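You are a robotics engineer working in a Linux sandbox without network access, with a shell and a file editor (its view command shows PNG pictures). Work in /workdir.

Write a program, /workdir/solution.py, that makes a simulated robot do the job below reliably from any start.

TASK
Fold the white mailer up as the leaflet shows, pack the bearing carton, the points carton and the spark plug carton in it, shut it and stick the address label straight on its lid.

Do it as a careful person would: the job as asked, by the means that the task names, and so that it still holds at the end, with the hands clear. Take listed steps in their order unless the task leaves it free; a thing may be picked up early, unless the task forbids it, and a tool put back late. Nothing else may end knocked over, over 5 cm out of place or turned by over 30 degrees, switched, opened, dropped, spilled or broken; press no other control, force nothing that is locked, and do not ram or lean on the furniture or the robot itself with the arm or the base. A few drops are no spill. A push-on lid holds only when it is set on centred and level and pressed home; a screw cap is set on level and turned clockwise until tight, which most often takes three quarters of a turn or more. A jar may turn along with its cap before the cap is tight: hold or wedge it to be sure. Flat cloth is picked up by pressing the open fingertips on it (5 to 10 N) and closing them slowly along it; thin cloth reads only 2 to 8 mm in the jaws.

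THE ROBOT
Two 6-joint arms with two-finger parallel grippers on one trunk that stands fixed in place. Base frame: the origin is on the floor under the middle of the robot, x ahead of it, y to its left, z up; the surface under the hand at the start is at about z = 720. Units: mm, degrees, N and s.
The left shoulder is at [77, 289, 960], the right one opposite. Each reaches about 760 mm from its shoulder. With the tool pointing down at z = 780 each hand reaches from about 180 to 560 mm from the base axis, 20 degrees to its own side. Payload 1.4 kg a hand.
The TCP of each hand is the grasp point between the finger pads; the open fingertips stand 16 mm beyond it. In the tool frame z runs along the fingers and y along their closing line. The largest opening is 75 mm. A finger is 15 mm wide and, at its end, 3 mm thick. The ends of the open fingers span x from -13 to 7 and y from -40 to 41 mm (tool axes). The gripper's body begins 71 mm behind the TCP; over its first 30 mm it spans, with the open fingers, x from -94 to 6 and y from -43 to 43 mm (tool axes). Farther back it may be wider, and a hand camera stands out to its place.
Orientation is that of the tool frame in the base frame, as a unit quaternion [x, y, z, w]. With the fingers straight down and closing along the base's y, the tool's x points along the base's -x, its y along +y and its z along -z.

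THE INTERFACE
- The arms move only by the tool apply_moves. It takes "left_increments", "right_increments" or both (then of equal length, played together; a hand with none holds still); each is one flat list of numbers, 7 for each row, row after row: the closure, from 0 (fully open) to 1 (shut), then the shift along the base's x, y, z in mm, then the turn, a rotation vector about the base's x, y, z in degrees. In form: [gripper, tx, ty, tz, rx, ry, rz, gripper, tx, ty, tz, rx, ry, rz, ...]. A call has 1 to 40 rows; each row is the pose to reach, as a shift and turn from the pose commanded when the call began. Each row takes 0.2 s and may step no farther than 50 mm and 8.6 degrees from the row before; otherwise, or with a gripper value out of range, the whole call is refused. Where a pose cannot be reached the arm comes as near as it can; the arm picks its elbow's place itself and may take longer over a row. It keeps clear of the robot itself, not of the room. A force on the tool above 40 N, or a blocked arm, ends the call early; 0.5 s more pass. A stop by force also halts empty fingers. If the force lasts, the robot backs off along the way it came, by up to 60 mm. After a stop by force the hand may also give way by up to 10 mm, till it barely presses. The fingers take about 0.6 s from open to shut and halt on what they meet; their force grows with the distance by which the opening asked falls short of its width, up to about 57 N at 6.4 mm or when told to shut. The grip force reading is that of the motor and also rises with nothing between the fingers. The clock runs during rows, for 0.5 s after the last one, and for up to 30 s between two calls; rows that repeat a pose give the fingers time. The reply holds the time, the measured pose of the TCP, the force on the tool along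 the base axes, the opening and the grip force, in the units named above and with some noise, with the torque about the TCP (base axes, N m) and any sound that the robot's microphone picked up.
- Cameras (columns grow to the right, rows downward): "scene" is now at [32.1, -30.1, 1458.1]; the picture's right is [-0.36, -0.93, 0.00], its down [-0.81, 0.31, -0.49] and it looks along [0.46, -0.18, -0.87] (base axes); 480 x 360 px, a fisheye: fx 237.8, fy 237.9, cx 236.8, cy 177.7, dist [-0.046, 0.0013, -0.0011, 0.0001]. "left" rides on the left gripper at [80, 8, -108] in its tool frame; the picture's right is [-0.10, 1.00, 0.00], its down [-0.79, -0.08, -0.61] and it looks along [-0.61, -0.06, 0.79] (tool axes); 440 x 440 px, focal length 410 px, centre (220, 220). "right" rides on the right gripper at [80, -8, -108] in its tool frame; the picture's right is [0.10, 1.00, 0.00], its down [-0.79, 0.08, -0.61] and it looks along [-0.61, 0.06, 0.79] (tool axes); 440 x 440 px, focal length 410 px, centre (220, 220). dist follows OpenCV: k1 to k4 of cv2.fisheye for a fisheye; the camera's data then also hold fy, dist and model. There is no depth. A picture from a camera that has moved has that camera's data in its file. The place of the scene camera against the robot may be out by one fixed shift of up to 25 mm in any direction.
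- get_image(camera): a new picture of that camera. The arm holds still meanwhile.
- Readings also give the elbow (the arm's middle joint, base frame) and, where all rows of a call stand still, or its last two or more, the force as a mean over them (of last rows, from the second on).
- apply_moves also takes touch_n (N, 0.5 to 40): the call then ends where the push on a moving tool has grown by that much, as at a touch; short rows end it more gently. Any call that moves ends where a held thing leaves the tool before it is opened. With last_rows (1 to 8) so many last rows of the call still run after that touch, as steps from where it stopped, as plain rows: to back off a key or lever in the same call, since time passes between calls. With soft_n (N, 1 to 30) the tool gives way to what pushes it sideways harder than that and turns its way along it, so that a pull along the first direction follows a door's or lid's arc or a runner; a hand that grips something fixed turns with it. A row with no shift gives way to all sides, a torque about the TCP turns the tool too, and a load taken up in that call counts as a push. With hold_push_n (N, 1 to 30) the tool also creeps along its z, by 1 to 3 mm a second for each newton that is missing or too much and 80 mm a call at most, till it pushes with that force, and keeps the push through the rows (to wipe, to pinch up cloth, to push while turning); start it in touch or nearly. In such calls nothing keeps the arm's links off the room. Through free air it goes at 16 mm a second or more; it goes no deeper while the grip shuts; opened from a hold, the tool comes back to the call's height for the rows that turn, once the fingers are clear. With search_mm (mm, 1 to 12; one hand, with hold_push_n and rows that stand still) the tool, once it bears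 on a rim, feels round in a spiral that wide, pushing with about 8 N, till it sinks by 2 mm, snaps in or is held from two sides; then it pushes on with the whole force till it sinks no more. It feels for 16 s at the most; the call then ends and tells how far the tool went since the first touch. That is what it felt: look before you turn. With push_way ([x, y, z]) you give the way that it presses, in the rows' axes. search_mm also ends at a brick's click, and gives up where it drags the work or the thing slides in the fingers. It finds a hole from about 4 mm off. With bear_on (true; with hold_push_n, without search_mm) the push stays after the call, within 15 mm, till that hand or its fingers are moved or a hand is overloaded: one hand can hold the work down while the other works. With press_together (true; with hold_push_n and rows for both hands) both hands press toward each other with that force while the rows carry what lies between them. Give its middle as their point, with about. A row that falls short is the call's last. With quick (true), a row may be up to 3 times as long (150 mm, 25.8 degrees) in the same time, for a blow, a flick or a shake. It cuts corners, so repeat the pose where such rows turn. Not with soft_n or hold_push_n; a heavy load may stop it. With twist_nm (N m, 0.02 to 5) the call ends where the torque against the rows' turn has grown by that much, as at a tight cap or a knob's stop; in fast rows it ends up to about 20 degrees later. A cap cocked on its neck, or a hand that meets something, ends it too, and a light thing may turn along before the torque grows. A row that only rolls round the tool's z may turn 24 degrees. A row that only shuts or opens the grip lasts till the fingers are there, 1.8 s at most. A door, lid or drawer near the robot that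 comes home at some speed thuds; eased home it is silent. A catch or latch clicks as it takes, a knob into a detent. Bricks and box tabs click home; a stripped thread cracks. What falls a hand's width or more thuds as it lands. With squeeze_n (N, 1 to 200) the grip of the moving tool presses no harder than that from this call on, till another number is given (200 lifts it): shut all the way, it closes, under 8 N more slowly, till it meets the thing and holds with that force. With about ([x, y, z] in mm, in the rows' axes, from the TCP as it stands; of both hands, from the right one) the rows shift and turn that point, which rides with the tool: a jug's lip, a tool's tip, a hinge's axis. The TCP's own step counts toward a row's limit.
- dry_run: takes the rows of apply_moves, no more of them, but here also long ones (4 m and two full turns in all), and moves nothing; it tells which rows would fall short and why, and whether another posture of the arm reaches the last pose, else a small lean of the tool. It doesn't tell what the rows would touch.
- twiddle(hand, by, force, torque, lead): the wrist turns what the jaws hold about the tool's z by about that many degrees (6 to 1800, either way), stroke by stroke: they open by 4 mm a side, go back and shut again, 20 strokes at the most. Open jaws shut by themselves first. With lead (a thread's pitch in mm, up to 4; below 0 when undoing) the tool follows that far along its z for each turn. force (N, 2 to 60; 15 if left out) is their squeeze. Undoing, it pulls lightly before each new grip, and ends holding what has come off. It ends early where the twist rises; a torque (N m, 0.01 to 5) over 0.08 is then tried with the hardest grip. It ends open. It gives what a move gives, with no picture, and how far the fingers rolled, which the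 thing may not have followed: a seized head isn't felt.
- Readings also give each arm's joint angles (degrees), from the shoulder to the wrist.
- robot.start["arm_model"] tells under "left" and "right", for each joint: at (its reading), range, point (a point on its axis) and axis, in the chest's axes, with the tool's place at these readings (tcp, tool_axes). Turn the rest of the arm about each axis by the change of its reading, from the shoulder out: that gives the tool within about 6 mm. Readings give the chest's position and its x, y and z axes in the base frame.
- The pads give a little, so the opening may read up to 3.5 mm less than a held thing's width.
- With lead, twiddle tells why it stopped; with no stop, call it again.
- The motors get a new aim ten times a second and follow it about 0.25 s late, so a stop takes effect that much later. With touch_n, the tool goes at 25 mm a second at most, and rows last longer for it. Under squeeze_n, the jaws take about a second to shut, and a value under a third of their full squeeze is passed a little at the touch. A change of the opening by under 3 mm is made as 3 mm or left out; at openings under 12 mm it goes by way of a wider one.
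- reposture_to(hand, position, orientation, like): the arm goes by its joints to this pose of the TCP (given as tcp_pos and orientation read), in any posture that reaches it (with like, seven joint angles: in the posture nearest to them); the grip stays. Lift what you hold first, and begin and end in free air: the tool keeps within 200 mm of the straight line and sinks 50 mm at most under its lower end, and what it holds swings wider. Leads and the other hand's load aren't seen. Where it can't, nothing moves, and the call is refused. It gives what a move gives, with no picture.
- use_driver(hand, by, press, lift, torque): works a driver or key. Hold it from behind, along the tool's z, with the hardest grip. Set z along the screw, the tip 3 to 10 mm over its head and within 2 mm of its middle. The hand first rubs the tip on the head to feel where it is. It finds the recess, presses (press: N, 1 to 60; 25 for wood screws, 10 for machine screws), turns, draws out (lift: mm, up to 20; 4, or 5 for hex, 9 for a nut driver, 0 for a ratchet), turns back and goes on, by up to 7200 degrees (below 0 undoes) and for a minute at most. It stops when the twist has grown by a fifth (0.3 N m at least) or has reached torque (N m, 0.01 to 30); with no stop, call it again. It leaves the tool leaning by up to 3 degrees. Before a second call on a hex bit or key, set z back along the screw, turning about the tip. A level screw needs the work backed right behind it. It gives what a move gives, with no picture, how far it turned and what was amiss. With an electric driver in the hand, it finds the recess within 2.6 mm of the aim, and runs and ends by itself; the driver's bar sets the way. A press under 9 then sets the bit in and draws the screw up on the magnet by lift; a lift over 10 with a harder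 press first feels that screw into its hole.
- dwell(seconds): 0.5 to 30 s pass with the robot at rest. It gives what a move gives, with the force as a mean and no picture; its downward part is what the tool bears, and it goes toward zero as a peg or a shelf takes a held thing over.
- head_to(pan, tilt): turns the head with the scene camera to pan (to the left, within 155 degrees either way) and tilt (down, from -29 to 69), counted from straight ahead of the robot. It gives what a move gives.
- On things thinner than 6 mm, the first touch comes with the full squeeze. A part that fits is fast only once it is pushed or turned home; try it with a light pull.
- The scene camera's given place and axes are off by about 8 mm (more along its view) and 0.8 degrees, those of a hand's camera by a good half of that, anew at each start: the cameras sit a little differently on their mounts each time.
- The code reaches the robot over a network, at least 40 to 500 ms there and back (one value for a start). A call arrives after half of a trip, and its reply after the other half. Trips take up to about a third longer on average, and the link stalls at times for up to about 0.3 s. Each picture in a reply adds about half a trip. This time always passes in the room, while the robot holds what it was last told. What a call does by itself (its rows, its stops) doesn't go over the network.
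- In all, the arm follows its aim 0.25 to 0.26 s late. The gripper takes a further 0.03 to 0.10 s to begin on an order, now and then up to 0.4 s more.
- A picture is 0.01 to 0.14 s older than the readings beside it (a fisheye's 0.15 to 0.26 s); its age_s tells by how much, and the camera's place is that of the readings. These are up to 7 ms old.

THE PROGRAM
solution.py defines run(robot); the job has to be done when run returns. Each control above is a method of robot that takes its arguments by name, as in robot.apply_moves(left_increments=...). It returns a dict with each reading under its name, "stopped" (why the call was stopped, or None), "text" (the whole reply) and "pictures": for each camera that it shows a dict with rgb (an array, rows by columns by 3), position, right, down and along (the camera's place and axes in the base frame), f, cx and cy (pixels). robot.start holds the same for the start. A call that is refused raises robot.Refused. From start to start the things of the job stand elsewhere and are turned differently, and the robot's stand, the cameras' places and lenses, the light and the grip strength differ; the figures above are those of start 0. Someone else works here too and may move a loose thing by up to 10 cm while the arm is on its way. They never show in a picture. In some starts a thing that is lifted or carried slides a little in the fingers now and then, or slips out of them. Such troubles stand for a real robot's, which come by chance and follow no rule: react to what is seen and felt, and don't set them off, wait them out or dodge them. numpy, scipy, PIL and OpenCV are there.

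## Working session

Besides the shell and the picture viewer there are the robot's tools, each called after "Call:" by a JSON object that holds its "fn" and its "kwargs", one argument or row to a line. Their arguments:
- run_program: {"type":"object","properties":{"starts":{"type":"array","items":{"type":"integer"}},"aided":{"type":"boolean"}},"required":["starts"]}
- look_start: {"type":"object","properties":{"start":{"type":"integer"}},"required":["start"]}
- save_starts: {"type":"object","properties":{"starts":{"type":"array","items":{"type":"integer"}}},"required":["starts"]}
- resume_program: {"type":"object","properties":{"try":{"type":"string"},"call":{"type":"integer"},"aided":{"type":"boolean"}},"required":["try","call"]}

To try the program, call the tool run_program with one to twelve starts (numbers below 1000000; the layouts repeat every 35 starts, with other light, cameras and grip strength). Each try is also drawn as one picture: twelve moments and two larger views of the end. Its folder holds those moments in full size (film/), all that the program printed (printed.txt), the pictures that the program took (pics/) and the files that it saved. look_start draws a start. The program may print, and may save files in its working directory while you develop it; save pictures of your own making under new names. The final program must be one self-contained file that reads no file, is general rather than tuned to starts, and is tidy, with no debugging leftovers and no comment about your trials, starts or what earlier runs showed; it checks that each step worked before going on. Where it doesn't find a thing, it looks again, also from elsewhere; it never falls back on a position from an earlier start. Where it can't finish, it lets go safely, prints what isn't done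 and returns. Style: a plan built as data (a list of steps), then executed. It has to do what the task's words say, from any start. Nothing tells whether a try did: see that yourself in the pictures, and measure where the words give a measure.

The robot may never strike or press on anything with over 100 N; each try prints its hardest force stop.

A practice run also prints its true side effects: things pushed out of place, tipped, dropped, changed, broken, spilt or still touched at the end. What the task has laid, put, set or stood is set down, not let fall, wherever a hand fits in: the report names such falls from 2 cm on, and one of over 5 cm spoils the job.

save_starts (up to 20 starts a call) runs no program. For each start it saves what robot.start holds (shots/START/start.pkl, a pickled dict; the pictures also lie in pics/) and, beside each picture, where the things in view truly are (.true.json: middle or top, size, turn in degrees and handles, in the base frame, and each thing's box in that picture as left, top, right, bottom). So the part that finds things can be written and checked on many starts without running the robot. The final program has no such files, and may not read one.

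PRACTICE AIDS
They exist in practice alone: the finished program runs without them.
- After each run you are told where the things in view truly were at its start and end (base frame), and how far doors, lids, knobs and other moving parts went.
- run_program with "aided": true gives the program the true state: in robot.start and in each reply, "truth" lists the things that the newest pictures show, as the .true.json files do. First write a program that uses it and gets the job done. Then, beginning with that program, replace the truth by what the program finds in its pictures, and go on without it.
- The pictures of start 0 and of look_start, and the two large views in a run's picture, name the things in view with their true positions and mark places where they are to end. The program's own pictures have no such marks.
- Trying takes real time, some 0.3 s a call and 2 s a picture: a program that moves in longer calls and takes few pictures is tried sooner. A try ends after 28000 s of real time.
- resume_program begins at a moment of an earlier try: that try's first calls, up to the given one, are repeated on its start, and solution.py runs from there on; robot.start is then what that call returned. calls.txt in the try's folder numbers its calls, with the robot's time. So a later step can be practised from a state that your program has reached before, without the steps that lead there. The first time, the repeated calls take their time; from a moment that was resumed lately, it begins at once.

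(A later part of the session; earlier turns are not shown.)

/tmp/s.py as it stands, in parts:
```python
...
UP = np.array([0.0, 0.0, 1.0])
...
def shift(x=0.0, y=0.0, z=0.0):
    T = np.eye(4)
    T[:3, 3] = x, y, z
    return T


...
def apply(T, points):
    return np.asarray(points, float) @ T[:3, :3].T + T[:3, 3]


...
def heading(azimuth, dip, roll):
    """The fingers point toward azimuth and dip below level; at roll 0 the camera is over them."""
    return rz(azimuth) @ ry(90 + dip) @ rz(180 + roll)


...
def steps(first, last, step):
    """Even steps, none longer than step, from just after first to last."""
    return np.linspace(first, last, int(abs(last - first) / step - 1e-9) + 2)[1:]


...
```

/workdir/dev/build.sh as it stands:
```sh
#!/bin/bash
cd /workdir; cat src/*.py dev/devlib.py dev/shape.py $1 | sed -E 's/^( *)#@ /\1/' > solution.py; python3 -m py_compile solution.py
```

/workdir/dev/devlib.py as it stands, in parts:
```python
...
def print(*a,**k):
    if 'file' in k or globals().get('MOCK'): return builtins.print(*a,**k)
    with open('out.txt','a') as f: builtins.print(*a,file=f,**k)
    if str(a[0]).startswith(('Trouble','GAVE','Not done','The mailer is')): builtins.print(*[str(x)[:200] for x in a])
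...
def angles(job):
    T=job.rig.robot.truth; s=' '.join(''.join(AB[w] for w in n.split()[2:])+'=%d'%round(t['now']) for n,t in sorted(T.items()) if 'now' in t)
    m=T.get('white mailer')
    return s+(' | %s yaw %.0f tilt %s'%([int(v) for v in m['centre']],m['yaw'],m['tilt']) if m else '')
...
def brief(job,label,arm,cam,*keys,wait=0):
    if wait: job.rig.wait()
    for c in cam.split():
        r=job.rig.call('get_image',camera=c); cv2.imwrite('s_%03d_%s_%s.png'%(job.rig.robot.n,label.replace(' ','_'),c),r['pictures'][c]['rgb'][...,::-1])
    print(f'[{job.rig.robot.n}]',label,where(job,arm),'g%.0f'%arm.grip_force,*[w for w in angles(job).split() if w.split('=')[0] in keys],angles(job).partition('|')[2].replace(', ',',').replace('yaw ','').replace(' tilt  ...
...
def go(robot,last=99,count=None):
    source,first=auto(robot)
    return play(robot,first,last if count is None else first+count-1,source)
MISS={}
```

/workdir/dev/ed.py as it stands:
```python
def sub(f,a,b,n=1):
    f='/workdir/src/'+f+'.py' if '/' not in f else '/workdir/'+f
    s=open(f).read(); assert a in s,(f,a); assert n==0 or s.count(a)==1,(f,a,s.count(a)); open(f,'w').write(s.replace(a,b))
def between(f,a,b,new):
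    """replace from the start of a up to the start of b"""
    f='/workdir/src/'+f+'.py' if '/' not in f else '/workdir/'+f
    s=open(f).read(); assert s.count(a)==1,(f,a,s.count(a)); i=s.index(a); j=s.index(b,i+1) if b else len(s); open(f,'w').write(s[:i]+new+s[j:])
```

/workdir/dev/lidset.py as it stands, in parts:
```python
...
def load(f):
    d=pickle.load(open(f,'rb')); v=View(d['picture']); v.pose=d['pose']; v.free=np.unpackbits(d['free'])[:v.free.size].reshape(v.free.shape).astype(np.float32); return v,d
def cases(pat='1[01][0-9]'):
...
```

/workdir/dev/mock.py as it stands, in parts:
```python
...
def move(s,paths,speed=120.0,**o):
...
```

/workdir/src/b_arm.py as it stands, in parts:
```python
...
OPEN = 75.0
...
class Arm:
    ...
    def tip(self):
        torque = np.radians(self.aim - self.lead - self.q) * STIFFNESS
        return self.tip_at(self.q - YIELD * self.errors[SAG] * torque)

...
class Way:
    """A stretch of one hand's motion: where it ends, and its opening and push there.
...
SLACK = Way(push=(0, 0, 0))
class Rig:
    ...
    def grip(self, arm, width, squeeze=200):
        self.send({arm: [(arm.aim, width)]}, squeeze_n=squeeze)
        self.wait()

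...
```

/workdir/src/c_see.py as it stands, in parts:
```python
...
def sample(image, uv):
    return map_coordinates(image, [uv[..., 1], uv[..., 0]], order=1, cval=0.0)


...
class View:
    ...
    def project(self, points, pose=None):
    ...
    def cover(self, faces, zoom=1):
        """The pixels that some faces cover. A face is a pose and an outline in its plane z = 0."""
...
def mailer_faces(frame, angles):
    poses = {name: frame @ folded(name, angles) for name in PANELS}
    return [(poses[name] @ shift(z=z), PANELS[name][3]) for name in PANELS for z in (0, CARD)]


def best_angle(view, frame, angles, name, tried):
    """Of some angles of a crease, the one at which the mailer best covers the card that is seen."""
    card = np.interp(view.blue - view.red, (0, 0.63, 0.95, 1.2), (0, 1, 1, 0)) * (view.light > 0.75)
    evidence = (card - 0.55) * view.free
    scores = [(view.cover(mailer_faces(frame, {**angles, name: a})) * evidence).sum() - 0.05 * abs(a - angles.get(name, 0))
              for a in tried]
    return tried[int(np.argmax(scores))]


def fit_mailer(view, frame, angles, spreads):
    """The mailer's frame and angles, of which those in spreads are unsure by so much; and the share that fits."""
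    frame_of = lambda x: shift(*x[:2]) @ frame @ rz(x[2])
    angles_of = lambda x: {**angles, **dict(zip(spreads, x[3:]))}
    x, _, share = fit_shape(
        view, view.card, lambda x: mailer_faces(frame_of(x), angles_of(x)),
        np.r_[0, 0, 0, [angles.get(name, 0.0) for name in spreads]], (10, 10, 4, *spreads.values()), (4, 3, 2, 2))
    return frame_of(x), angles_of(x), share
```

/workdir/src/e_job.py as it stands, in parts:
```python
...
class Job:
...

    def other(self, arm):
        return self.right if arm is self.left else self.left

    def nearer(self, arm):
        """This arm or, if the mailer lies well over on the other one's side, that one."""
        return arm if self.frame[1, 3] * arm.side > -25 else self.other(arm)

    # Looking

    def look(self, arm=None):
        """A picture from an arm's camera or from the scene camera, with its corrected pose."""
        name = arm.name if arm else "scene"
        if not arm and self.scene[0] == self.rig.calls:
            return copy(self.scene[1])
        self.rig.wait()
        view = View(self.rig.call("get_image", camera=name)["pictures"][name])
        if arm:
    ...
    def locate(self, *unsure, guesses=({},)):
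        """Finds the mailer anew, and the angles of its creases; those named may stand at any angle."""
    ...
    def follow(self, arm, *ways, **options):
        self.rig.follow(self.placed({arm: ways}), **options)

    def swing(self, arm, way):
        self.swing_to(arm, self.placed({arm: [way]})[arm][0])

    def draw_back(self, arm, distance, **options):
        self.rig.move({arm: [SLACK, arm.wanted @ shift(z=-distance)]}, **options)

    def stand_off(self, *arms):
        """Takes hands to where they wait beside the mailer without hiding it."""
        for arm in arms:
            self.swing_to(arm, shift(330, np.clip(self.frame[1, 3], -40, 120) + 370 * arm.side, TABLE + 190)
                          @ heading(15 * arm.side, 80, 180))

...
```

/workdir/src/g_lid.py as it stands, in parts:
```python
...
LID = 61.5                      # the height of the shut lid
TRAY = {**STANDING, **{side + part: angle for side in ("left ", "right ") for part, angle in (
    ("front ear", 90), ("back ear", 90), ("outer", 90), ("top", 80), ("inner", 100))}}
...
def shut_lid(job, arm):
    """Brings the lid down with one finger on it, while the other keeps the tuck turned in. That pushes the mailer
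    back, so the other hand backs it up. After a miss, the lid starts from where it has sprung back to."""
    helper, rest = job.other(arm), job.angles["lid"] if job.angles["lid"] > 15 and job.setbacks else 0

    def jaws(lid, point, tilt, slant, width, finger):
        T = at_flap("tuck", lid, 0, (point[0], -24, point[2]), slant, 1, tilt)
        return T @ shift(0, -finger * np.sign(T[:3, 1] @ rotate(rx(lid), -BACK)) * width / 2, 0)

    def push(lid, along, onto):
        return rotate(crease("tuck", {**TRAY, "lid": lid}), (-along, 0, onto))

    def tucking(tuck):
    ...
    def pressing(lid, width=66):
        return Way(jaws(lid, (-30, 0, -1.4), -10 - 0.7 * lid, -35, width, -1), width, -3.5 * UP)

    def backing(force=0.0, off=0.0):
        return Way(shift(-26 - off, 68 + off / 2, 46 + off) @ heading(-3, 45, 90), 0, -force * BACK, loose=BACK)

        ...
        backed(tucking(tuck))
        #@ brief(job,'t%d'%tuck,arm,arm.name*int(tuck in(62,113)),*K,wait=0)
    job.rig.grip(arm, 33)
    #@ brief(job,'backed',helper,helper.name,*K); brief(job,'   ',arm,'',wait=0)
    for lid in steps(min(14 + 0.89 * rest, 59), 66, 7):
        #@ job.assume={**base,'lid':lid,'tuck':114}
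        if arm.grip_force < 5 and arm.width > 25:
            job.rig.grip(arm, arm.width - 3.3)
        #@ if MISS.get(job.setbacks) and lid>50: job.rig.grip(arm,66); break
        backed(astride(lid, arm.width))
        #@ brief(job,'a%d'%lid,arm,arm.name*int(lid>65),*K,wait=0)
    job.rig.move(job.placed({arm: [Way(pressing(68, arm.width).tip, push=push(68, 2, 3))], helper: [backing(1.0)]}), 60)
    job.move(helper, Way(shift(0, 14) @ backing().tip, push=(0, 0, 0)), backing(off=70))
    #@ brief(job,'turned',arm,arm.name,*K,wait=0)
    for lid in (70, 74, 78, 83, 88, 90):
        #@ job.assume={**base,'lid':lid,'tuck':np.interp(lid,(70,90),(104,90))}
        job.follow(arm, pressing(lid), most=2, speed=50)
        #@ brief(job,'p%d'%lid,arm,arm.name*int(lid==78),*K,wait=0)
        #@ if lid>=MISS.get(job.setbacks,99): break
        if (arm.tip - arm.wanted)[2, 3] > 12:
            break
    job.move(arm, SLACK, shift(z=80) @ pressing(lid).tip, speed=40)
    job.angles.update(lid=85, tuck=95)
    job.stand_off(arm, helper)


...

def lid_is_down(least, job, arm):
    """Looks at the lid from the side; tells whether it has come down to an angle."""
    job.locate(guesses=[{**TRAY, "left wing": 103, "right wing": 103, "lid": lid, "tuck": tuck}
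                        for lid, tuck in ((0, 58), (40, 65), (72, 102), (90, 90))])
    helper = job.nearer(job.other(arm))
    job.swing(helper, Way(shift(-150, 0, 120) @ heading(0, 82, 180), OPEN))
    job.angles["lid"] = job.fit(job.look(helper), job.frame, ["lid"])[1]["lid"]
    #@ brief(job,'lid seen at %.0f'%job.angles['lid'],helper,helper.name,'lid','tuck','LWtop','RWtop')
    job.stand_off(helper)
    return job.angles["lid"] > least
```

```bash
cd /workdir/dev && python3 - <<'E'
from ed import *
sub('g_lid','''job.angles["lid"] if job.angles["lid"] > 15 and job.setbacks else 0
''','''job.angles["lid"] + job.angles["back"] - 90
    rest = rest if job.setbacks and rest > 10 else 0
''')
sub('g_lid','''        #@ if MISS.get(job.setbacks) and lid>50: job.rig.grip(arm,66); break
''','''        #@ if MISS.get(job.setbacks) and lid>44: return fluff(job,arm,helper,pressing,backing,rest,K)
''')
sub('g_lid','''        #@ if lid>=MISS.get(job.setbacks,99): break
''','')
between('g_lid','def lid_is_down(',None,'''def lid_is_down(least, job, arm):
    """Looks at the lid from the front and from the side; tells whether it has come down to an angle. Only a shut
    lid makes the whole top plain white."""
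    def state(lid):
        return {**TRAY, "left wing": 103, "right wing": 103, "lid": lid, "tuck": np.interp(lid, (59, 62, 90), (66, 105, 90))}

    job.locate(guesses=[state(lid) for lid in (0, 20, 47, 72, 90)])
    helper, front = job.nearer(job.other(arm)), job.look()
    job.swing(helper, Way(shift(-150, 0, 120) @ heading(0, 82, 180), OPEN))
    side = job.look(helper)
    top = side.project(apply(job.frame, list(product(range(-80, 81, 5), range(-48, 46, 4), [LID]))))
    darkest, usual = np.percentile(sample(side.card, top[sample(side.free, top) > 0.99]), (3, 80))
    job.angles = max(map(state, range(75, 91, 3) if darkest > 0.68 * usual else range(0, 82, 3)), key=lambda angles:
                     covered(front, job.frame, angles, job.backdrop) + covered(side, job.frame, angles) / 30)
    #@ brief(job,'lid seen at %.0f'%job.angles['lid'],helper,'','lid','tuck','LWtop','RWtop'); print('   plain %.2f'%(darkest/usual))
    job.stand_off(helper)
    return job.angles["lid"] > least


''')
between('c_see','def best_angle(','def fit_mailer(','''def covered(view, frame, angles, weight=1.0):
    """How well the mailer, with its creases at these angles, covers the card that is seen."""
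    card = np.interp(view.blue - view.red, (0, 0.63, 0.95, 1.2), (0, 1, 1, 0)) * (view.light > 0.75)
    return (view.cover(mailer_faces(frame, angles)) * (card - 0.55) * view.free * weight).sum()


def best_angle(view, frame, angles, name, tried):
    """Of some angles of a crease, the one at which the mailer best covers the card that is seen."""
    return max(tried, key=lambda a: covered(view, frame, {**angles, name: a}) - 0.05 * abs(a - angles.get(name, 0)))


''')
open('devlib.py','a').write('''
def fluff(job,arm,helper,pressing,backing,rest,K):
    job.move(helper, Way(shift(0, 14) @ backing().tip, push=(0, 0, 0)), backing(off=70))
    job.move(arm,SLACK); job.rig.grip(arm,70); job.draw_back(arm,50); brief(job,'let go',arm,'',*K)
    if MISS[job.setbacks]>50:
        job.move(arm,Way(pressing(max(rest,18)-12).tip@shift(z=-40),66),Way(pressing(max(rest,18)-12).tip,66))
        for lid in steps(max(rest,18)-12,MISS[job.setbacks],8):
            job.follow(arm,pressing(lid),most=2,speed=50); brief(job,'f%d'%lid,arm,'',*K)
        job.move(arm, SLACK,*[Way(pressing(l).tip) for l in steps(lid,30,15)], shift(z=80) @ pressing(30).tip, speed=60)
    job.angles.update(lid=85, tuck=95); job.stand_off(arm, helper)
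''')
E
cat > l3.py <<'E'
from lidset import *
C=cases(); res=[]
def state(lid):
    return {**TRAY, "left wing": 103, "right wing": 103, "lid": lid, "tuck": np.interp(lid, (59, 62, 90), (66, 105, 90))}
for c in C:
    v,d=load(c[3]); s,ds=load(c[2]); F=d['frame']
    top = v.project(apply(F, list(product(range(-80, 81, 5), range(-48, 46, 4), [LID]))))
    darkest, usual = np.percentile(sample(v.card, top[sample(v.free, top) > 0.99]), (3, 80))
    a=max(map(state, range(75, 91, 3) if darkest > 0.68 * usual else range(0, 82, 3)), key=lambda angles:covered(s,F, angles) + covered(v,F, angles) / 30)
    res.append((c[5],a['lid']))
print(res)
E
cd ..; cat > dev/t.py <<'E'
def run(robot):
    MISS.update({0:90}); go(robot,20)
E
dev/build.sh dev/t.py; cd dev; python3 l3.py
```

```text
[(91, 90), (92, 90), (91, 90), (92, 90), (92, 90), (92, 90), (92, 90), (92, 90), (92, 90), (92, 90), (92, 90), (91, 90), (91, 90), (91, 90), (91, 90), (91, 90), (91, 90), (91, 90), (91, 90), (91, 90), (91, 90), (91, 90), (91, 90), (91, 90), (91, 90), (91, 90), (91, 90), (91, 90), (91, 90), (91, 90), (91, 90), (92, 90), (92, 90), (92, 90), (92, 90), (92, 90), (92, 90), (10, 6), (11, 6), (52, 42), (52, 42), (92, 90), (92, 90), (91, 90), (91, 90), (91, 90), (91, 90), (91, 90), (91, 90), (12, 9), (11, 9), (52, 45), (52, 45), (91, 90), (91, 90), (33, 81), (91, 90), (91, 90), (91, 90), (91, 90), (10, 6), (11, 6), (55, 48), (55, 48), (92, 90), (92, 90), (91, 90), (91, 90), (91, 90), (91, 90), (91, 90), (91, 90), (91, 90), (91, 90), (91, 90), (91, 90), (91, 90), (91, 90), (91, 90), (91, 90), (91, 90), (92, 90), (92, 90), (91, 90), (91, 90), (91, 90), (91, 90), (91, 90), (91, 90), (92, 90), (92, 90), (91, 90), (91, 90), (91, 90), (91, 90), (91, 90), (91, 90), (91, 90), (91, 90), (92, 90), (92, 90), (91, 90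), (91, 90), (91, 90), (91, 90), (92, 90), (92, 90), (91, 90), (91, 90), (19, 18), (19, 18)]
```

Call:
{"fn": "resume_program", "kwargs": {
  "try": "111_start155",
  "call": 1405,
  "aided": true
}}

```text
start 155: the program ran to its end; ended at 2654 s after 244 calls; force stops 0; side effects: none; picture: runs/114_start155/film.png
truly, at the start (base frame, mm): white mailer middle [412.0, 12.0, 721.0], turned -93.0 degrees; bearing carton middle [687.0, 134.0, 729.0], turned 5.0 degrees; white mailer inside top [416.0, 12.0, 723.0], turned -93.0 degrees; points carton middle [349.0, -274.0, 730.0], turned 176.0 degrees; spark plug carton middle [585.0, 192.0, 732.0], turned 161.0 degrees; address label middle [531.0, -385.0, 795.0], turned -126.0 degrees; white mailer right front ear middle [315.0, -110.0, 721.0], turned to -0.0 degrees (shut 90.0, open 0.0); white mailer right wall top middle [403.0, -156.0, 721.0], turned to 0.0 degrees (shut 90.0, open 0.0); white mailer right outer wall middle [405.0, -122.0, 721.0], turned to 0.0 degrees (shut 90.0, open 0.0); white mailer right inner wall middle [401.0, -189.0, 721.0], turned to 0.0 degrees (shut 90.0, open 0.0); white mailer front wall middle [321.0, 17.0, 721.0], turned to 0.0 degrees (shut 90.0, open 0.0); white mailer right back ear middle [496.0, -120.0, 721.0], turned to 0.0 degrees (shut 90.0, open 0.0); white mailer left inner wall middle [423.0, 213.0, 721.0], turned to 0.0 degrees (shut 90.0, open 0.0); white mailer back wall middle [504.0, 7.0, 721.0], turned to -0.0 degrees (shut 90.0, open 0.0); white mailer left wall top middle [422.0, 179.0, 721.0], turned to 0.0 degrees (shut 90.0, open 0.0); white mailer left front ear middle [329.0, 144.0, 721.0], turned to -0.0 degrees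 (shut 90.0, open 0.0)
truly, at the end (base frame, mm): address label middle [531.0, -385.0, 795.0], turned -126.0 degrees; label feeder middle [561.0, -408.0, 757.0], turned -126.0 degrees; white mailer left wall top middle [436.0, 93.0, 783.0], turned to 86.8 degrees (shut 90.0, open 0.0); white mailer right wall top middle [450.0, -107.0, 783.0], turned to 78.0 degrees (shut 90.0, open 0.0); white mailer left outer wall middle [436.0, 96.0, 752.0], turned to 89.6 degrees (shut 90.0, open 0.0); white mailer left inner wall middle [437.0, 89.0, 753.0], turned to 92.5 degrees (shut 90.0, open 0.0); white mailer right outer wall middle [450.0, -110.0, 752.0], turned to 89.7 degrees (shut 90.0, open 0.0); white mailer left lid wing middle [438.0, 80.0, 758.0], turned to 102.8 degrees (shut 90.0, open 0.0); white mailer right inner wall middle [450.0, -103.0, 754.0], turned to 101.2 degrees (shut 90.0, open 0.0); white mailer front wall middle [381.0, -11.0, 752.0], turned to 89.4 degrees (shut 90.0, open 0.0); white mailer tuck flap middle [385.0, -11.0, 751.0], turned to 88.1 degrees (shut 90.0, open 0.0); white mailer lid middle [444.0, -7.0, 780.0], turned to 91.5 degrees (shut 90.0, open 0.0); white mailer back wall middle [504.0, -3.0, 752.0], turned to 90.7 degrees (shut 90.0, open 0.0)
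truly, parts that move: white mailer right front ear turns from 90 (shut) to 0 (open) degrees: -0 at the start, -0 to 89.6 on the way, 89.6 at the end; white mailer right wall top turns from 90 (shut) to 0 (open) degrees: 0 at the start, 0 to 78.3 on the way, 78 at the end; white mailer right outer wall turns from 90 (shut) to 0 (open) degrees: 0 at the start, 0 to 89.7 on the way, 89.7 at the end; white mailer right inner wall turns from 90 (shut) to 0 (open) degrees: 0 at the start, 0 to 101.2 on the way, 101.2 at the end; white mailer front wall turns from 90 (shut) to 0 (open) degrees: 0 at the start, 0 to 90.8 on the way, 89.4 at the end; white mailer right back ear turns from 90 (shut) to 0 (open) degrees: 0 at the start, 0 to 0 on the way, 0 at the end; white mailer left inner wall turns from 90 (shut) to 0 (open) degrees: 0 at the start, 0 to 92.5 on the way, 92.5 at the end; white mailer back wall turns from 90 (shut) to 0 (open) degrees: -0 at the start, -0 to 91.3 on the way, 90.7 at the end
Trouble as I tried to shut the lid: it isn't seen to be done.
Trouble as I tried to shut the lid: the mailer has been moved.
```

```bash
cd /workdir; cat > dev/oo.sh <<'E'
#!/bin/bash
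cat /workdir/runs/$1*/out.txt | grep -v -E "^CHECK|^   (load|lean|prise lean|stop dev)" | sed -E 's/ [0-9:]{8} \{.*//; s/np.float[0-9]*//g; s/  +/ /g; s/\[ /[/g; s/\. / /g; s/\.\]/]/g; s/[LR]lidwing=10[34] //g; s/[fb]W=(89|90|91) //g; s/; the commanded.*//' | cut -c1-${W:-130}
E
chmod +x dev/oo.sh; dev/oo.sh 114
```

```text
RESUMED (0.0, '111_start155', 's18')
== 19 shut the lid
[1409] at [439 6] -88.0 share 0.90 err [1.2 2.4 -0 ]
 rest 0
[1413] at [439 7] -88.0 share 0.92 err [1.3 2.7 -0 ] lid=-9/-1 Ltop=75/87
[1423] before r [-21 67.1 216.1] F[0.3 -2 -1.9] w58 g0 lid=-1 tuck=54 [438,4,721] -88
[1424] t58 r [-21.9 68.7 207.1] F[-0.3 1.6 1.2] w58 g0 lid=0 tuck=58 [438,4,721] -88
[1425] t60 r [-25.9 53.6 206.9] F[-1.1 2.1 1.3] w58 g0 lid=3 tuck=60 [438,4,721] -88
[1427] t62 r [-26.3 43.5 204.7] F[-0.3 3.2 1.9] w58 g0 lid=6 tuck=60 [438,4,721] -88
[1428] t66 r [-24.5 35.4 198.5] F[-1 2.7 1.9] w58 g0 lid=9 tuck=69 [438,4,721] -88
[1429] t71 r [-22.2 28.1 191.4] F[-0.7 1.5 3.3] w58 g0 lid=11 tuck=78 [438,4,721] -88
[1430] t77 r [-22.9 24.7 183.2] F[0.7 -1.3 2.1] w58 g0 lid=12 tuck=84 [438,4,721] -88
[1431] t83 r [-22 22.2 176.5] F[1.6 -1.7 1.8] w58 g0 lid=15 tuck=87 [438,4,721] -88
[1432] t89 r [-21.1 18.1 167.8] F[1.7 -2.5 2.4] w55 g0 lid=17 tuck=93 [438,4,721] -88
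[1433] t95 r [-21.3 17.8 162.5] F[1.4 -3.2 3.6] w55 g0 lid=18 tuck=97 [438,4,721] -88
[1434] t101 r [-20.8 17.6 157.4] F[3 -4.1 3.6] w51 g0 lid=18 tuck=103 [438,4,721] -88
[1435] t107 r [-20.7 20.5 152 ] F[1.2 -4.7 3.6] w48 g1 lid=17 tuck=114 [438,4,721] -88
[1437] t113 r [-21.4 20.6 149.7] F[2.7 -4.7 3.7] w45 g1 lid=17 tuck=115 [438,4,721] -88
[1439] t113 r [-22 19.4 150.2] F[2.5 -2.7 3.7] w46 g1 lid=17 tuck=115 [438,4,721] -88
[1443] backed l [-28.9 68.5 39.8] F[0.5 4.8 -1.4] w0 g40 lid=18 tuck=116 [438,4,721] -88
[1443] r [-22.5 15.9 153 ] F[2.8 -4.5 5.8] w35 g12 
[1444] a20 r [-23.6 7.9 151.1] F[1.1 1.4 7.6] w35 g11 lid=21 tuck=116 [438,4,721] -88
[1445] a27 r [-22.7 -1.7 144.4] F[2 -0.7 7.2] w35 g11 lid=28 tuck=116 [438,4,721] -88
[1446] a33 r [-21 -9.9 137 ] F[0.7 -2.7 7.1] w35 g11 lid=34 tuck=116 [438,4,721] -88
[1447] a40 r [-19.8 -18.5 127.6] F[1.3 -3.7 6.1] w35 g12 lid=41 tuck=116 [438,4,721] -88
 [1448] STOP stopped in row 5 (right hand): the held thing left the tool
[1454] let go r [3.8 -13.1 171 ] F[-0.9 2.1 -0.4] w70 g0 lid=20 tuck=69 [447,10,721] -91
[1456] f13 r [-19.6 21.5 153 ] F[0.1 3.1 4.2] w64 g6 lid=12 tuck=81 [446,11,721] -92
[1457] f21 r [-21 2.6 141.5] F[0.2 2.5 2.7] w66 g4 lid=11 tuck=80 [427,14,721] -91
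[1458] f28 r [-21.8 -9.6 139.4] F[-1.3 4 2.6] w67 g5 lid=14 tuck=79 [419,14,721] -90
[1459] f36 r [-22.5 -16.1 136.4] F[0.1 3.5 3.9] w67 g5 lid=17 tuck=79 [417,15,721] -90
[1460] f44 r [-22.5 -20.6 133.2] F[0.4 4 4.4] w67 g5 lid=20 tuck=78 [417,15,721] -90
[1461] f51 r [-23.1 -24.8 129.4] F[1.4 2.5 7.6] w67 g6 lid=24 tuck=78 [417,15,721] -90
[1462] f59 r [-24.2 -29 124.7] F[2.7 1.7 7 ] w67 g8 lid=27 tuck=79 [417,15,722] -90
[1463] f67 r [-27.1 -28.4 115.4] F[3.2 2.3 9.4] w67 g6 lid=29 tuck=89 [414,17,721] -91
[1464] f74 r [-29.3 -27.4 104.2] F[3.6 0.4 10.6] w67 g6 lid=32 tuck=98 [413,17,721] -91
[1465] f82 r [-29.4 -28.5 97.4] F[5.7 -3 17.2] w67 g6 lid=36 tuck=99 [413,18,722] -91
[1466] f90 r [-32.9 -25 93.4] F[5.6 -5.7 17.5] w67 g6 lid=42 tuck=99 [416,21,722] -92
 [1467] STOP stopped in row 12 (right hand): the held thing left the tool
 [1468] STOP stopped in row 2 (right hand): the held thing left the tool
[1477] at [399 23] -89.7 share 0.69 err [1.6 2.6 -0.7] lid=85/15 Ltop=75/87 tuck=95/58
[1477] at [399 23] -89.6 share 0.95 err [1.7 3.4 -0.6] Lin=100/92 Ltop=80/87 tuck=64/58
[1480] lid seen at 15 l [-150.7 -1 118.1] F[-0.9 -1.9 0 ] w75 g0 LWtop=87 lid=15 RWtop=78 tuck=58 [397,20,721] -89
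 plain -0.72
Trouble as I tried to shut the lid: it isn't seen to be done.
[1485] trouble l [-370 -66.2 189.8] F[-0.5 1.7 0.1] w75 r [385.4 -73.7 190.4] F[0.4 1.4 0.3] w66 | LinW=92 LWtop=87 RinW=101 RWtop
[1497] at [399 24] -89.6 share 0.94 err [1.7 3.6 -0.6] Ltop=80/87
[1500] lid seen at 15 l [-149.3 -2.2 119.6] F[-1 -1.8 0 ] w75 g0 LWtop=87 lid=15 RWtop=78 tuck=58 [397,20,721] -89
 plain -0.65
[1504] at [399 23] -89.6 share 0.94 err [1.7 3.4 -0.6] Ltop=80/87
 tight swing right -2 [337 -12 836] [196, -15]
[1507] at [395 102] -99.0 share 0.63 err [0.7 3.4 0 ] Ltop=80/87 Lin=100/92 lid=13/25
Trouble as I tried to shut the lid: the mailer has been moved.
[1511] trouble r [127.3 -40.6 115.7] F[2.6 -1 0.8] w40 | LfE=90 LinW=92 LWtop=87 lid=25 RinW=101 RoutW=90 RWtop=78 tuck=66 | [394,
[1523] at [398 104] -97.9 share 0.95 err [0.9 3.1 0.1] Ltop=80/87 Lin=100/92
[1526] lid seen at 21 l [-150.2 -1.6 118.1] F[-0.3 -2 -0.1] w75 g0 LWtop=87 lid=20 tuck=69 [397,101,721] -98
 plain -0.58
[1530] at [398 104] -97.9 share 0.95 err [0.9 3.2 0.1] Ltop=80/87 Lin=100/92
[1534] at [398 104] -98.4 share 0.97 err [1.2 2.5 -0.4] lid=26/19 tuck=72/86
[1560] at [437 -1] -89.2 share 0.96 err [0.8 3.1 -0.2]
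 rest 18.291596183947917
[1564] at [437 -1] -89.0 share 0.93 err [0.9 3.1 0 ] Ltop=80/87 Lin=100/92
[1574] before r [-21.9 15.1 214 ] F[-1.3 1.9 0 ] w58 g0 lid=17 tuck=65 [436,-4,721] -89
[1575] t58 r [-24.4 20.1 204.8] F[-0.2 0.5 0.6] w58 g0 lid=17 tuck=65 [436,-4,721] -89
[1576] t60 r [-22.8 9.5 192.5] F[-0.6 1.6 0.2] w58 g0 lid=22 tuck=67 [436,-4,721] -89
[1579] t62 r [-22.2 0.4 186.9] F[0.2 1.3 1.6] w58 g0 lid=25 tuck=68 [433,-4,721] -88
[1580] t66 r [-22.8 -5.9 182.5] F[-0.7 1.8 1.3] w58 g0 lid=26 tuck=73 [433,-4,721] -88
[1581] t71 r [-21.4 -9.1 174.3] F[-0.1 0.1 2.2] w58 g0 lid=29 tuck=78 [433,-4,721] -88
[1582] t77 r [-20.9 -7.2 165.9] F[0.5 -1.7 0.6] w58 g0 lid=30 tuck=87 [433,-4,721] -88
[1583] t83 r [-20.6 -7.6 158 ] F[1.9 -2.9 2.1] w58 g0 lid=32 tuck=93 [433,-4,721] -88
[1584] t89 r [-21.5 -7.6 151.9] F[2.5 -3.3 2.7] w55 g1 lid=33 tuck=99 [433,-4,721] -88
[1585] t95 r [-26.1 -7.6 147 ] F[1.5 -2.8 2.3] w55 g1 lid=28 tuck=104 [433,-4,721] -88
[1586] t101 r [-26.1 -4.8 143.3] F[1 -4 0.9] w51 g0 lid=26 tuck=110 [433,-4,721] -88
[1587] t107 r [-26.5 -2.5 139.3] F[1.8 -3.6 1.3] w48 g1 lid=26 tuck=115 [433,-4,721] -88
[1589] t113 r [-26.2 -2.4 138.2] F[0.9 -5.2 3.5] w46 g4 lid=26 tuck=115 [433,-4,721] -88
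[1591] t113 r [-26.3 -2.4 138.5] F[1.2 -4.4 4.9] w46 g4 lid=26 tuck=115 [433,-4,721] -88
 [1592] STOP stopped in row 1 (right hand): the held thing left the tool
[1595] backed l [-25.6 66.3 46.8] F[0.5 5 -0.9] w0 g41 lid=37 tuck=115 [433,-4,721] -88
[1595] r [-25.9 -10.7 139 ] F[-0.5 -5 5.2] w34 g2 
[1598] a36 r [-25.4 -14.2 138.5] F[-1.7 -4.2 7.9] w30 g3 lid=40 tuck=115 [433,-4,721] -88
[1601] a42 r [-25.3 -23.9 129.1] F[-1 -4.9 8.3] w27 g5 lid=47 tuck=115 [433,-4,722] -88
[1602] a48 r [-24.1 -30.8 118 ] F[-1.7 -5.9 6.3] w28 g6 lid=54 tuck=115 [434,-5,721] -88
[1603] a54 r [-20.7 -33.8 105.1] F[-1 -9.1 5.8] w28 g7 lid=61 tuck=115 [438,-7,722] -87
[1604] a60 r [-19.7 -36.8 95.3] F[-0.9 -8.7 3.5] w28 g7 lid=67 tuck=115 [439,-7,722] -87
[1606] a66 r [-18.6 -37.1 81.6] F[0.6 -10.9 5.2] w28 g7 lid=74 tuck=115 [442,-7,722] -86
[1609] turned r [-22.6 -34.4 89.1] F[1.3 -2.6 3.2] w28 g8 lid=73 tuck=102 [445,-5,721] -87
[1610] p70 r [-13.4 -46.2 79.7] F[-1.6 2.3 0 ] w66 g0 lid=76 tuck=101 [443,-7,721] -86
[1611] p74 r [-13.3 -46.7 75.1] F[0.4 1.1 1.9] w66 g1 lid=78 tuck=100 [443,-7,721] -86
[1613] p78 r [-15.8 -52.6 70.5] F[0.4 1.3 2.5] w66 g1 lid=82 tuck=97 [443,-7,721] -86
[1614] p83 r [-16 -54.2 62.6] F[1.3 1.3 2.7] w66 g1 lid=86 tuck=93 [443,-7,721] -86
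[1615] p88 r [-18.2 -57.5 54.9] F[2.3 0.6 5 ] w66 g0 lid=91 tuck=89 [443,-7,721] -86
[1616] p90 r [-17.7 -56.7 53.3] F[3.5 -1.5 8.1] w66 g0 lid=91 tuck=88 [443,-7,721] -86
[1623] at [444 -4] -86.2 share 0.93 err [1 3.4 -0.2] Ltop=80/87 Lin=100/92 lid=85/92 tuck=95/88
[1623] at [444 -4] -86.3 share 0.94 err [1.1 3.1 -0.3] Ltop=80/87 Lin=100/92
[1626] lid seen at 90 l [-150.8 -1.8 118.9] F[-1.1 -2.1 -0 ] w75 g0 LWtop=87 lid=92 RWtop=78 tuck=88 
 plain 0.92
== 20 press the lid home
[1629] at [444 -4] -86.3 share 0.94 Ltop=80/87 Lin=100/92
[1632] at [444 -4] -86.3 share 0.91 Ltop=80/87 Lin=100/92
[1641] home r [26.1 -38.7 61.1] F[-0.5 0.2 13.5] w0 g41 lid=92 tuck=88 
[1645] at [444 -3] -86.4 share 0.93 Ltop=80/87 Lin=100/92 lid=49/92 tuck=66/88
[1648] lid seen at 90 l [-150.6 -0.1 120.2] F[-0.9 -2.3 -0.4] w75 g0 LWtop=87 lid=92 RWtop=78 tuck=88 
 plain 0.91
```

```bash
cd /workdir && sed -n '1,/^def grasps/p' src/e_place.py | head -230
```

```text
# ---------------------------------------------------------------- making room

def box(left, right, front, back):
    return [(left, front), (right, front), (right, back), (left, back)]


class Station:
    """Where the mailer lies for a stage of the work: as near to a handy place as may be, with room for all that it
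    and the low parts of the hands sweep, and with the table under it up to front. The farther left it lies, the more
    it is turned."""

    def __init__(self, x, y, most_y, turn, card, hands, front=45):
        self.x, self.y, self.most_y, self.turn, self.card = x, y, most_y, turn, card
        self.rim = np.vstack([edge_points(polygon, 8)[0] for polygon in card + hands])
        self.front = [(-60, -front, 0), (60, -front, 0)]

    def yaw(self, y):
        return -90 + self.turn * (y - self.y)

    def rating(self, job):
        """A function that tells how badly the mailer would lie at a frame."""
        room, inside = distance_to(job.clutter), distance_to(~job.table)

        def cost(frame):
            x, y = frame[:2, 3]
            lack, overhangs = max(0, 15 - room(apply(frame, self.rim)).min()), inside(apply(frame, self.front)).min() < 4
            skew = wrap(yaw_of(frame) - self.yaw(y))
            return np.square([(x - self.x) / 12, (y - self.y) / 50, skew / 4, lack / 2, 10 * overhangs]).sum()
        return cost

    def place(self, job):
        farthest = max(self.x, int(GRID[job.table][:, 0].min()) - self.front[0][1] + 16)
        return min((on_table(x, y, self.yaw(y) + skew) for x, y, skew in product(
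            range(farthest, self.x - 55, -6), range(self.y - 60, self.most_y + 1, 10), (-4, 0, 4))), key=self.rating(job))

    def suits(self, job):
        """Whether the mailer lies well enough where it is."""
        cost, best = self.rating(job), self.place(job)
        return cost(job.frame) < cost(best) + 2 or max(np.divide(gap(best, job.frame), (9, 3))) < 1


NEAR = Station(368, 90, 180, 0.04, [BLANK], [], 25)
PRISING, FLAT = (Station(416, 20, 180, 0.12, [BLANK, box(-250, 250, -160, 70)], [box(0, 271, -135, 65)], front)
                 for front in (114, 60))
LEFT_SIDE = Station(415, 10, 180, 0.08, [box(-275, 233, -125, 125)], [])
RIGHT_SIDE = Station(395, 10, 240, 0.03, [box(-110, 275, -125, 125)], [box(0, 303, -171, 186), box(0, 360, -156, 96)])
SHUTTING = Station(440, 0, 120, 0.0, [box(-150, 150, -100, 100)], [box(0, 195, -100, 130)])
STATIONS = (NEAR, PRISING, FLAT, LEFT_SIDE, RIGHT_SIDE, SHUTTING)
PIVOT = shift(0, 60)            # the middle of the flat blank


def drag_route(job, target):
    """Poses of the flat blank, a stroke apart, that take it to target past the things that can't be moved."""
    room = distance_to(job.clutter | (GRID[..., 0] < 120))
    rim = edge_points(BLANK, 12)[0]
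    frame_at = lambda p: on_table(*p) @ inv(PIVOT)
    clear = lambda p: room(apply(frame_at(p), rim)).min()
    start, end = (np.r_[(T @ PIVOT)[:2, 3], yaw_of(T)] for T in (job.frame, target))
    needed, turn, routes = min(20, clear(start) - 3, clear(end) - 3), wrap(end[2] - start[2]), []
    for yaw in start[2] + np.array([turn, turn - 360 * np.sign(turn)]):
        routes.append([start, np.r_[end[:2], yaw]])
        routes += [[start, np.r_[x, y, start[2]], np.r_[x, y, yaw], np.r_[end[:2], yaw]]
                   for x in range(400, 501, 20) for y in range(0, 261, 20)]
    strokes = lambda a, b: max(np.linalg.norm((b - a)[:2]) / 110, abs(b - a)[2] / 45)
    for route in sorted(routes, key=lambda route: sum(map(strokes, route, route[1:])) + 0.01 * len(route)):
        legs = [(a, b) for a, b in zip(route, route[1:]) if strokes(a, b) > 0.12 or b is route[-1]]
        if all(clear(p) >= needed for a, b in legs for p in np.linspace(a, b, 2 + int(8 * strokes(a, b)))):
            return [frame_at(p) for a, b in legs for p in np.linspace(a, b, 2 + int(strokes(a, b)))[1:]]
    raise Failed("there is no room to turn the mailer")


def between_frames(A, B, count):
    """Frames of the mailer, evenly from A to B."""
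    return [blend(A @ PIVOT, B @ PIVOT, s) @ inv(PIVOT) for s in np.linspace(0, 1, count)]


def wipe(job, paths, force):
    """Presses shut fingertips on something flat, and draws it along their paths."""
    for arm, path in paths.items():
        job.swing_to(arm, Way(shift(z=45) @ path[0], 0))
    job.rig.move({arm: [shift(z=6) @ path[0]] for arm, path in paths.items()})
    job.rig.settle(*paths, within=1.5, tries=2)
    pulling = lambda last, T, share: Way(T, push=force * (share * unit((T - last)[:3, 3] + 1e-6) - UP), loose=UP)
    job.rig.move({arm: [path[0], Way(push=-force * UP)] for arm, path in paths.items()}, 40)
    job.rig.follow({arm: [pulling(*stretch, 0.54) for stretch in zip(path, path[1:])] + [pulling(*path[-2:], 0.43)] * 2
                    for arm, path in paths.items()}, most=0.43 * force, speed=60)
    #@ [brief(job,'dragged',a,'') for a in paths]
    job.rig.move({arm: [Way(push=-0.86 * force * UP), SLACK, shift(z=40) @ path[-1]] for arm, path in paths.items()})


def drag(job, target):
    """One stroke: both hands press on the flat blank and slide it to target."""
    frames = between_frames(job.frame, target, 3 + int(max(np.divide(gap(job.frame @ PIVOT, target @ PIVOT), (20, 8)))))
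    middle, on_top = frames[len(frames) // 2], distance_to(~job.table)
    rows = range(-50, 111, 10) if job.angles else range(-100, 221, 10)
    points = np.array([(x, y, CARD) for x in range(-140, 141, 10) for y in rows
                       if cv2.pointPolygonTest(np.float32(BLANK), (x, y), True) > 13])
    points = points[np.minimum(on_top(apply(job.frame, points)), on_top(apply(target, points))) > 25]
    paths = {}
    for arm in job.arms:
        x, y, _ = (middle @ PIVOT)[:3, 3]
        astray = np.linalg.norm(apply(middle, points) - (np.clip(x, 350, 480), y + 145 * arm.side, TABLE), axis=1)
        cramped = np.maximum(350 - np.min([apply(T, points)[:, 0] for T in frames], 0), 0)
        point = points[(astray + 3 * cramped).argmin()]
        paths[arm] = [shift(*apply(T, point)) @ heading(-5 * arm.side, 72, 180) for T in frames]
    wipe(job, paths, 7)
    job.frame = target


def shove(job, arm, target):
    """Slides the mailer by its standing front wall."""
    jaws = lambda height=0: shift(-35, -62, 36 + height) @ heading(0, 75, 180)
    job.swing(arm, Way(jaws(80), 40))
    job.confirm()
    job.move(arm, jaws(80), jaws())
    job.rig.settle(arm)
    job.rig.grip(arm, 0, 20)
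    job.frame = target
    job.move(arm, jaws(), speed=50)
    job.rig.settle(arm)
    job.rig.grip(arm, 40)
    job.move(arm, jaws(80))


def bring(job, station):
    """Brings the mailer to a station, after taking the cartons out of its way and out of that of later stages."""
    for _ in range(16):
        job.park()
        job.locate()
        if job.angles.get("lid", 0) > 25:
            return
        flat, there, place = job.angles.get("front", 0) < 45, station.suits(job), station.place(job)
        route = [job.frame] + ([] if there else drag_route(job, place) if flat else [place])
        swept = [laid(T, polygon) for A, B in zip(route, route[1:] + route[-1:]) for T in between_frames(A, B, 8)
                 for polygon in (station.card if there or not flat else [BLANK])]
        for later in STATIONS[STATIONS.index(station):]:
            swept += [laid(T, polygon) for T in [later.place(job)] for polygon in later.card]
        if clear_cartons(job, footprint(swept)):
            continue
        if there:
            return
        if flat:
            drag(job, route[1])
        else:
            shove(job, job.right if max(T[1, 3] for T in route) < 110 else job.left, place)
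    raise Failed("the mailer doesn't get to its place")


# ---------------------------------------------------------------- the cartons

TOUCHES = [heading(azimuth, dip, roll) for dip in (75, 60, 45, 35) for azimuth in sorted(range(-120, 121, 15), key=abs)
           for roll in (180, 0, 90, 270)]


def reach_of(job, arm, grasp, width, obstacles):
    """How well a hand can come to a grasp: the least of its room to its limits, to the things round it and to what it
    is to take. It strays most toward its shoulder."""
    outward = unit(grasp[:2, 3] - (60, 300 * arm.side))
    leeway = (OPEN - width) / 2 + 3 - 9 * abs(grasp[:2, 1] @ outward)
    room = min(arm.room(grasp, grasp @ shift(z=-70), shift(z=40) @ grasp), leeway)
    if room < 3:
        return room
    raised, opening = shift(z=14) @ grasp, min(width + 24, OPEN)
    return min(room, *(job.clearance(arm, arm.exact(T)[0], opening, obstacles) for T in (raised, raised @ shift(z=-60))))


def packing_hand(job, carton, frame, obstacles):
    """The hand, and the carton's frame among its like turns, that serve best for packing it; and how well."""
    arm = job.left if frame[1, 3] > 0 else job.right
    grasp, width = carton.packing_grasp
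    reach, turn = max((reach_of(job, arm, frame @ rz(turn) @ grasp, width, obstacles), turn) for turn in carton.like_turns())
    return arm, frame @ rz(turn), reach


def close_look(job, arm, carton, grasp):
    """The carton's frame as the hand sees it: on its way to the grasp or, where things are in that view, from above."""
    view = copy(job.survey.tips[arm][0])
    things = job.things(carton)

    def hidden(pose):
        q, room = arm.exact(pose)
        view.pose = arm.camera(q, arm.errors)
        own = view.cover(carton.faces(carton.frame))
        return max((own & grown(view.cover(things), 6)).sum() / max(own.sum(), 1), 0.08) + 2 * (room < 3)

    above = [shift(*carton.frame[:3, 3] + 105 * UP) @ heading(azimuth, dip, 180) @ shift(10)
             for dip in (90, 105, 75) for azimuth in sorted(range(-90, 91, 30), key=abs)]
    job.swing_to(arm, Way(min([carton.frame @ grasp @ shift(z=-70)] + above, key=hidden), OPEN))
    job.rig.settle(arm, within=1.5, tries=2)
    view = job.look(arm)
    view.free = view.free * ~grown(view.cover(things), 3)
    seen, share = carton.match(view, carton.frame, 30, range(-24, 25, 6), 0.5)
    #@ if not globals().get('MOCK'): print('   close look [%d]'%job.rig.robot.n,carton.name,seen is not None and ((seen-carton.frame)[:3,3],round(wrap(yaw_of(seen)-yaw_of(carton.frame)),1)),carton.note,'hid %.2f'%hidden(carton.frame @ grasp @ shift(z=-70)))
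    if share < 0.5 or max(np.divide(gap(seen, carton.frame), (28, 22))) > 1:
        raise Moved("the %s isn't where it was" % carton.name)
    return seen


def pick(job, arm, carton, grasp, width):
    """Takes a carton from the table, after a close look at it."""
    seen = close_look(job, arm, carton, grasp)
    if gap(arm.wanted, carton.frame @ grasp @ shift(z=-70))[0] > 5:
        job.swing_to(arm, seen @ grasp @ shift(z=-70))
    job.rig.move({arm: [Way(seen @ grasp @ shift(z=-35), min(width + 24, OPEN))]})
    job.rig.settle(arm)
    job.rig.move({arm: [seen @ grasp]}, 60)
    job.rig.settle(arm, tries=2)
    for squeeze in (11, 14, 17):
        #@ squeeze+=X.get('more',0)
        job.rig.grip(arm, 0, squeeze)
        job.rig.wait()
        #@ print('   gripped',squeeze,arm.opening,arm.grip_force)
        if arm.grip_force > 8:
            break
    check_held(arm, carton, width)
    job.held, arm.load = (arm, carton, grasp, width), max(carton.size) / 2
    job.rig.move({arm: [shift(z=22) @ seen @ grasp]}, 60)


def check_held(arm, carton, width):
    if not width - 6 < arm.opening < width + 3:
        raise Failed("the %s isn't in the fingers" % carton.name)


def set_down(job, frame, leeway=14):
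    """Sets the held carton down at frame, or on what lies up to leeway higher."""
    arm, carton, grasp, width = job.held
    job.rig.move({arm: [shift(z=7) @ frame @ grasp]}, 60)
    job.rig.wait()
    if (arm.tip - arm.wanted)[2, 3] < 6:
```

```bash
cd /workdir/dev && python3 - <<'E'
from ed import *
sub('g_lid','''    helper, rest = job.other(arm), job.angles["lid"] + job.angles["back"] - 90
    rest = rest if job.setbacks and rest > 10 else 0
''','''    helper, rest = job.other(arm), job.overhang() if job.setbacks else 0
''')
sub('e_job','''    # Looking
''','''    def overhang(self):
        """How far the lid, with its tuck folded, leans over the tray; 0 if it stands about upright."""
        lean = self.angles.get("lid", 0) + self.angles.get("back", 0) - 90
        return lean if lean > 8 and self.angles.get("tuck", 0) > 40 else 0

    # Looking
''')
sub('e_place','''        if job.angles.get("lid", 0) > 25:
''','''        if job.overhang():
''')
sub('g_lid','''    job.angles = max(map(state, range(75, 91, 3) if darkest > 0.68 * usual else range(0, 82, 3)), key=lambda angles:
                     covered(front, job.frame, angles, job.backdrop) + covered(side, job.frame, angles) / 30)
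''','''    lids = range(75, 91, 3) if darkest > 0.68 * usual else range(0, 82 if darkest > 0.1 * usual else 58, 3)
    job.angles = max(map(state, lids), key=lambda angles: covered(front, job.frame, angles, job.backdrop)
                     + covered(side, job.frame, angles) / 30)
''')
sub('g_lid',"MISS.get(job.setbacks) and lid>44:","MISS.get(job.setbacks) and lid>50:")
between('dev/devlib.py','def fluff(',None,'''def fluff(job,arm,helper,pressing,backing,rest,K):
    job.move(helper, Way(shift(0, 14) @ backing().tip, push=(0, 0, 0)), backing(off=70))
    if MISS[job.setbacks]>50:
        P=lambda l,w=66: Way(pressing(l,w).tip@shift(z=-12),w,-3*UP)
        job.move(arm,P(50,arm.width),P(50,66))
        for lid in steps(50,MISS[job.setbacks],8):
            job.follow(arm,P(lid),most=2,speed=50); brief(job,'f%d'%lid,arm,'',*K)
        job.move(arm, SLACK, shift(z=80) @ P(lid).tip, speed=40)
    else: job.move(arm,SLACK); job.rig.grip(arm,70); job.draw_back(arm,50); brief(job,'let go',arm,'',*K)
    job.angles.update(lid=85, tuck=95); job.stand_off(arm, helper)
''')
E
cd ..; dev/build.sh dev/t.py
```

```text
(no output)
```

Call:
{"fn": "resume_program", "kwargs": {
  "try": "111_start155",
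  "call": 1405,
  "aided": true
}}

```text
start 155: the program ran to its end; ended at 2625 s after 244 calls; force stops 0; side effects: none; picture: runs/115_start155/film.png
truly, at the start (base frame, mm): white mailer middle [412.0, 12.0, 721.0], turned -93.0 degrees; bearing carton middle [687.0, 134.0, 729.0], turned 5.0 degrees; white mailer inside top [416.0, 12.0, 723.0], turned -93.0 degrees; points carton middle [349.0, -274.0, 730.0], turned 176.0 degrees; spark plug carton middle [585.0, 192.0, 732.0], turned 161.0 degrees; address label middle [531.0, -385.0, 795.0], turned -126.0 degrees; white mailer right front ear middle [315.0, -110.0, 721.0], turned to -0.0 degrees (shut 90.0, open 0.0); white mailer right wall top middle [403.0, -156.0, 721.0], turned to 0.0 degrees (shut 90.0, open 0.0); white mailer right outer wall middle [405.0, -122.0, 721.0], turned to 0.0 degrees (shut 90.0, open 0.0); white mailer right inner wall middle [401.0, -189.0, 721.0], turned to 0.0 degrees (shut 90.0, open 0.0); white mailer front wall middle [321.0, 17.0, 721.0], turned to 0.0 degrees (shut 90.0, open 0.0); white mailer right back ear middle [496.0, -120.0, 721.0], turned to 0.0 degrees (shut 90.0, open 0.0); white mailer left inner wall middle [423.0, 213.0, 721.0], turned to 0.0 degrees (shut 90.0, open 0.0); white mailer back wall middle [504.0, 7.0, 721.0], turned to -0.0 degrees (shut 90.0, open 0.0); white mailer left wall top middle [422.0, 179.0, 721.0], turned to 0.0 degrees (shut 90.0, open 0.0); white mailer left front ear middle [329.0, 144.0, 721.0], turned to -0.0 degrees (shut 90.0, open 0.0)
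truly, at the end (base frame, mm): address label middle [531.0, -385.0, 795.0], turned -126.0 degrees; label feeder middle [561.0, -408.0, 757.0], turned -126.0 degrees
truly, parts that move: white mailer right front ear turns from 90 (shut) to 0 (open) degrees: -0 at the start, -0 to -0 on the way, -0 at the end; white mailer right wall top turns from 90 (shut) to 0 (open) degrees: 0 at the start, 0 to 78.3 on the way, 78.2 at the end; white mailer right outer wall turns from 90 (shut) to 0 (open) degrees: 0 at the start, 0 to 0 on the way, 0 at the end; white mailer right inner wall turns from 90 (shut) to 0 (open) degrees: 0 at the start, 0 to 100.9 on the way, 100.9 at the end; white mailer front wall turns from 90 (shut) to 0 (open) degrees: 0 at the start, 0 to 91.3 on the way, 90.8 at the end; white mailer right back ear turns from 90 (shut) to 0 (open) degrees: 0 at the start, 0 to 0 on the way, 0 at the end; white mailer left inner wall turns from 90 (shut) to 0 (open) degrees: 0 at the start, 0 to 92.4 on the way, 92.4 at the end; white mailer back wall turns from 90 (shut) to 0 (open) degrees: -0 at the start, -0 to 91.3 on the way, 91.2 at the end
Trouble as I tried to shut the lid: it isn't seen to be done.
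Trouble as I tried to shut the lid: it isn't seen to be done.
Trouble as I tried to shut the lid: it isn't seen to be done.
GAVE UP shut the lid
```

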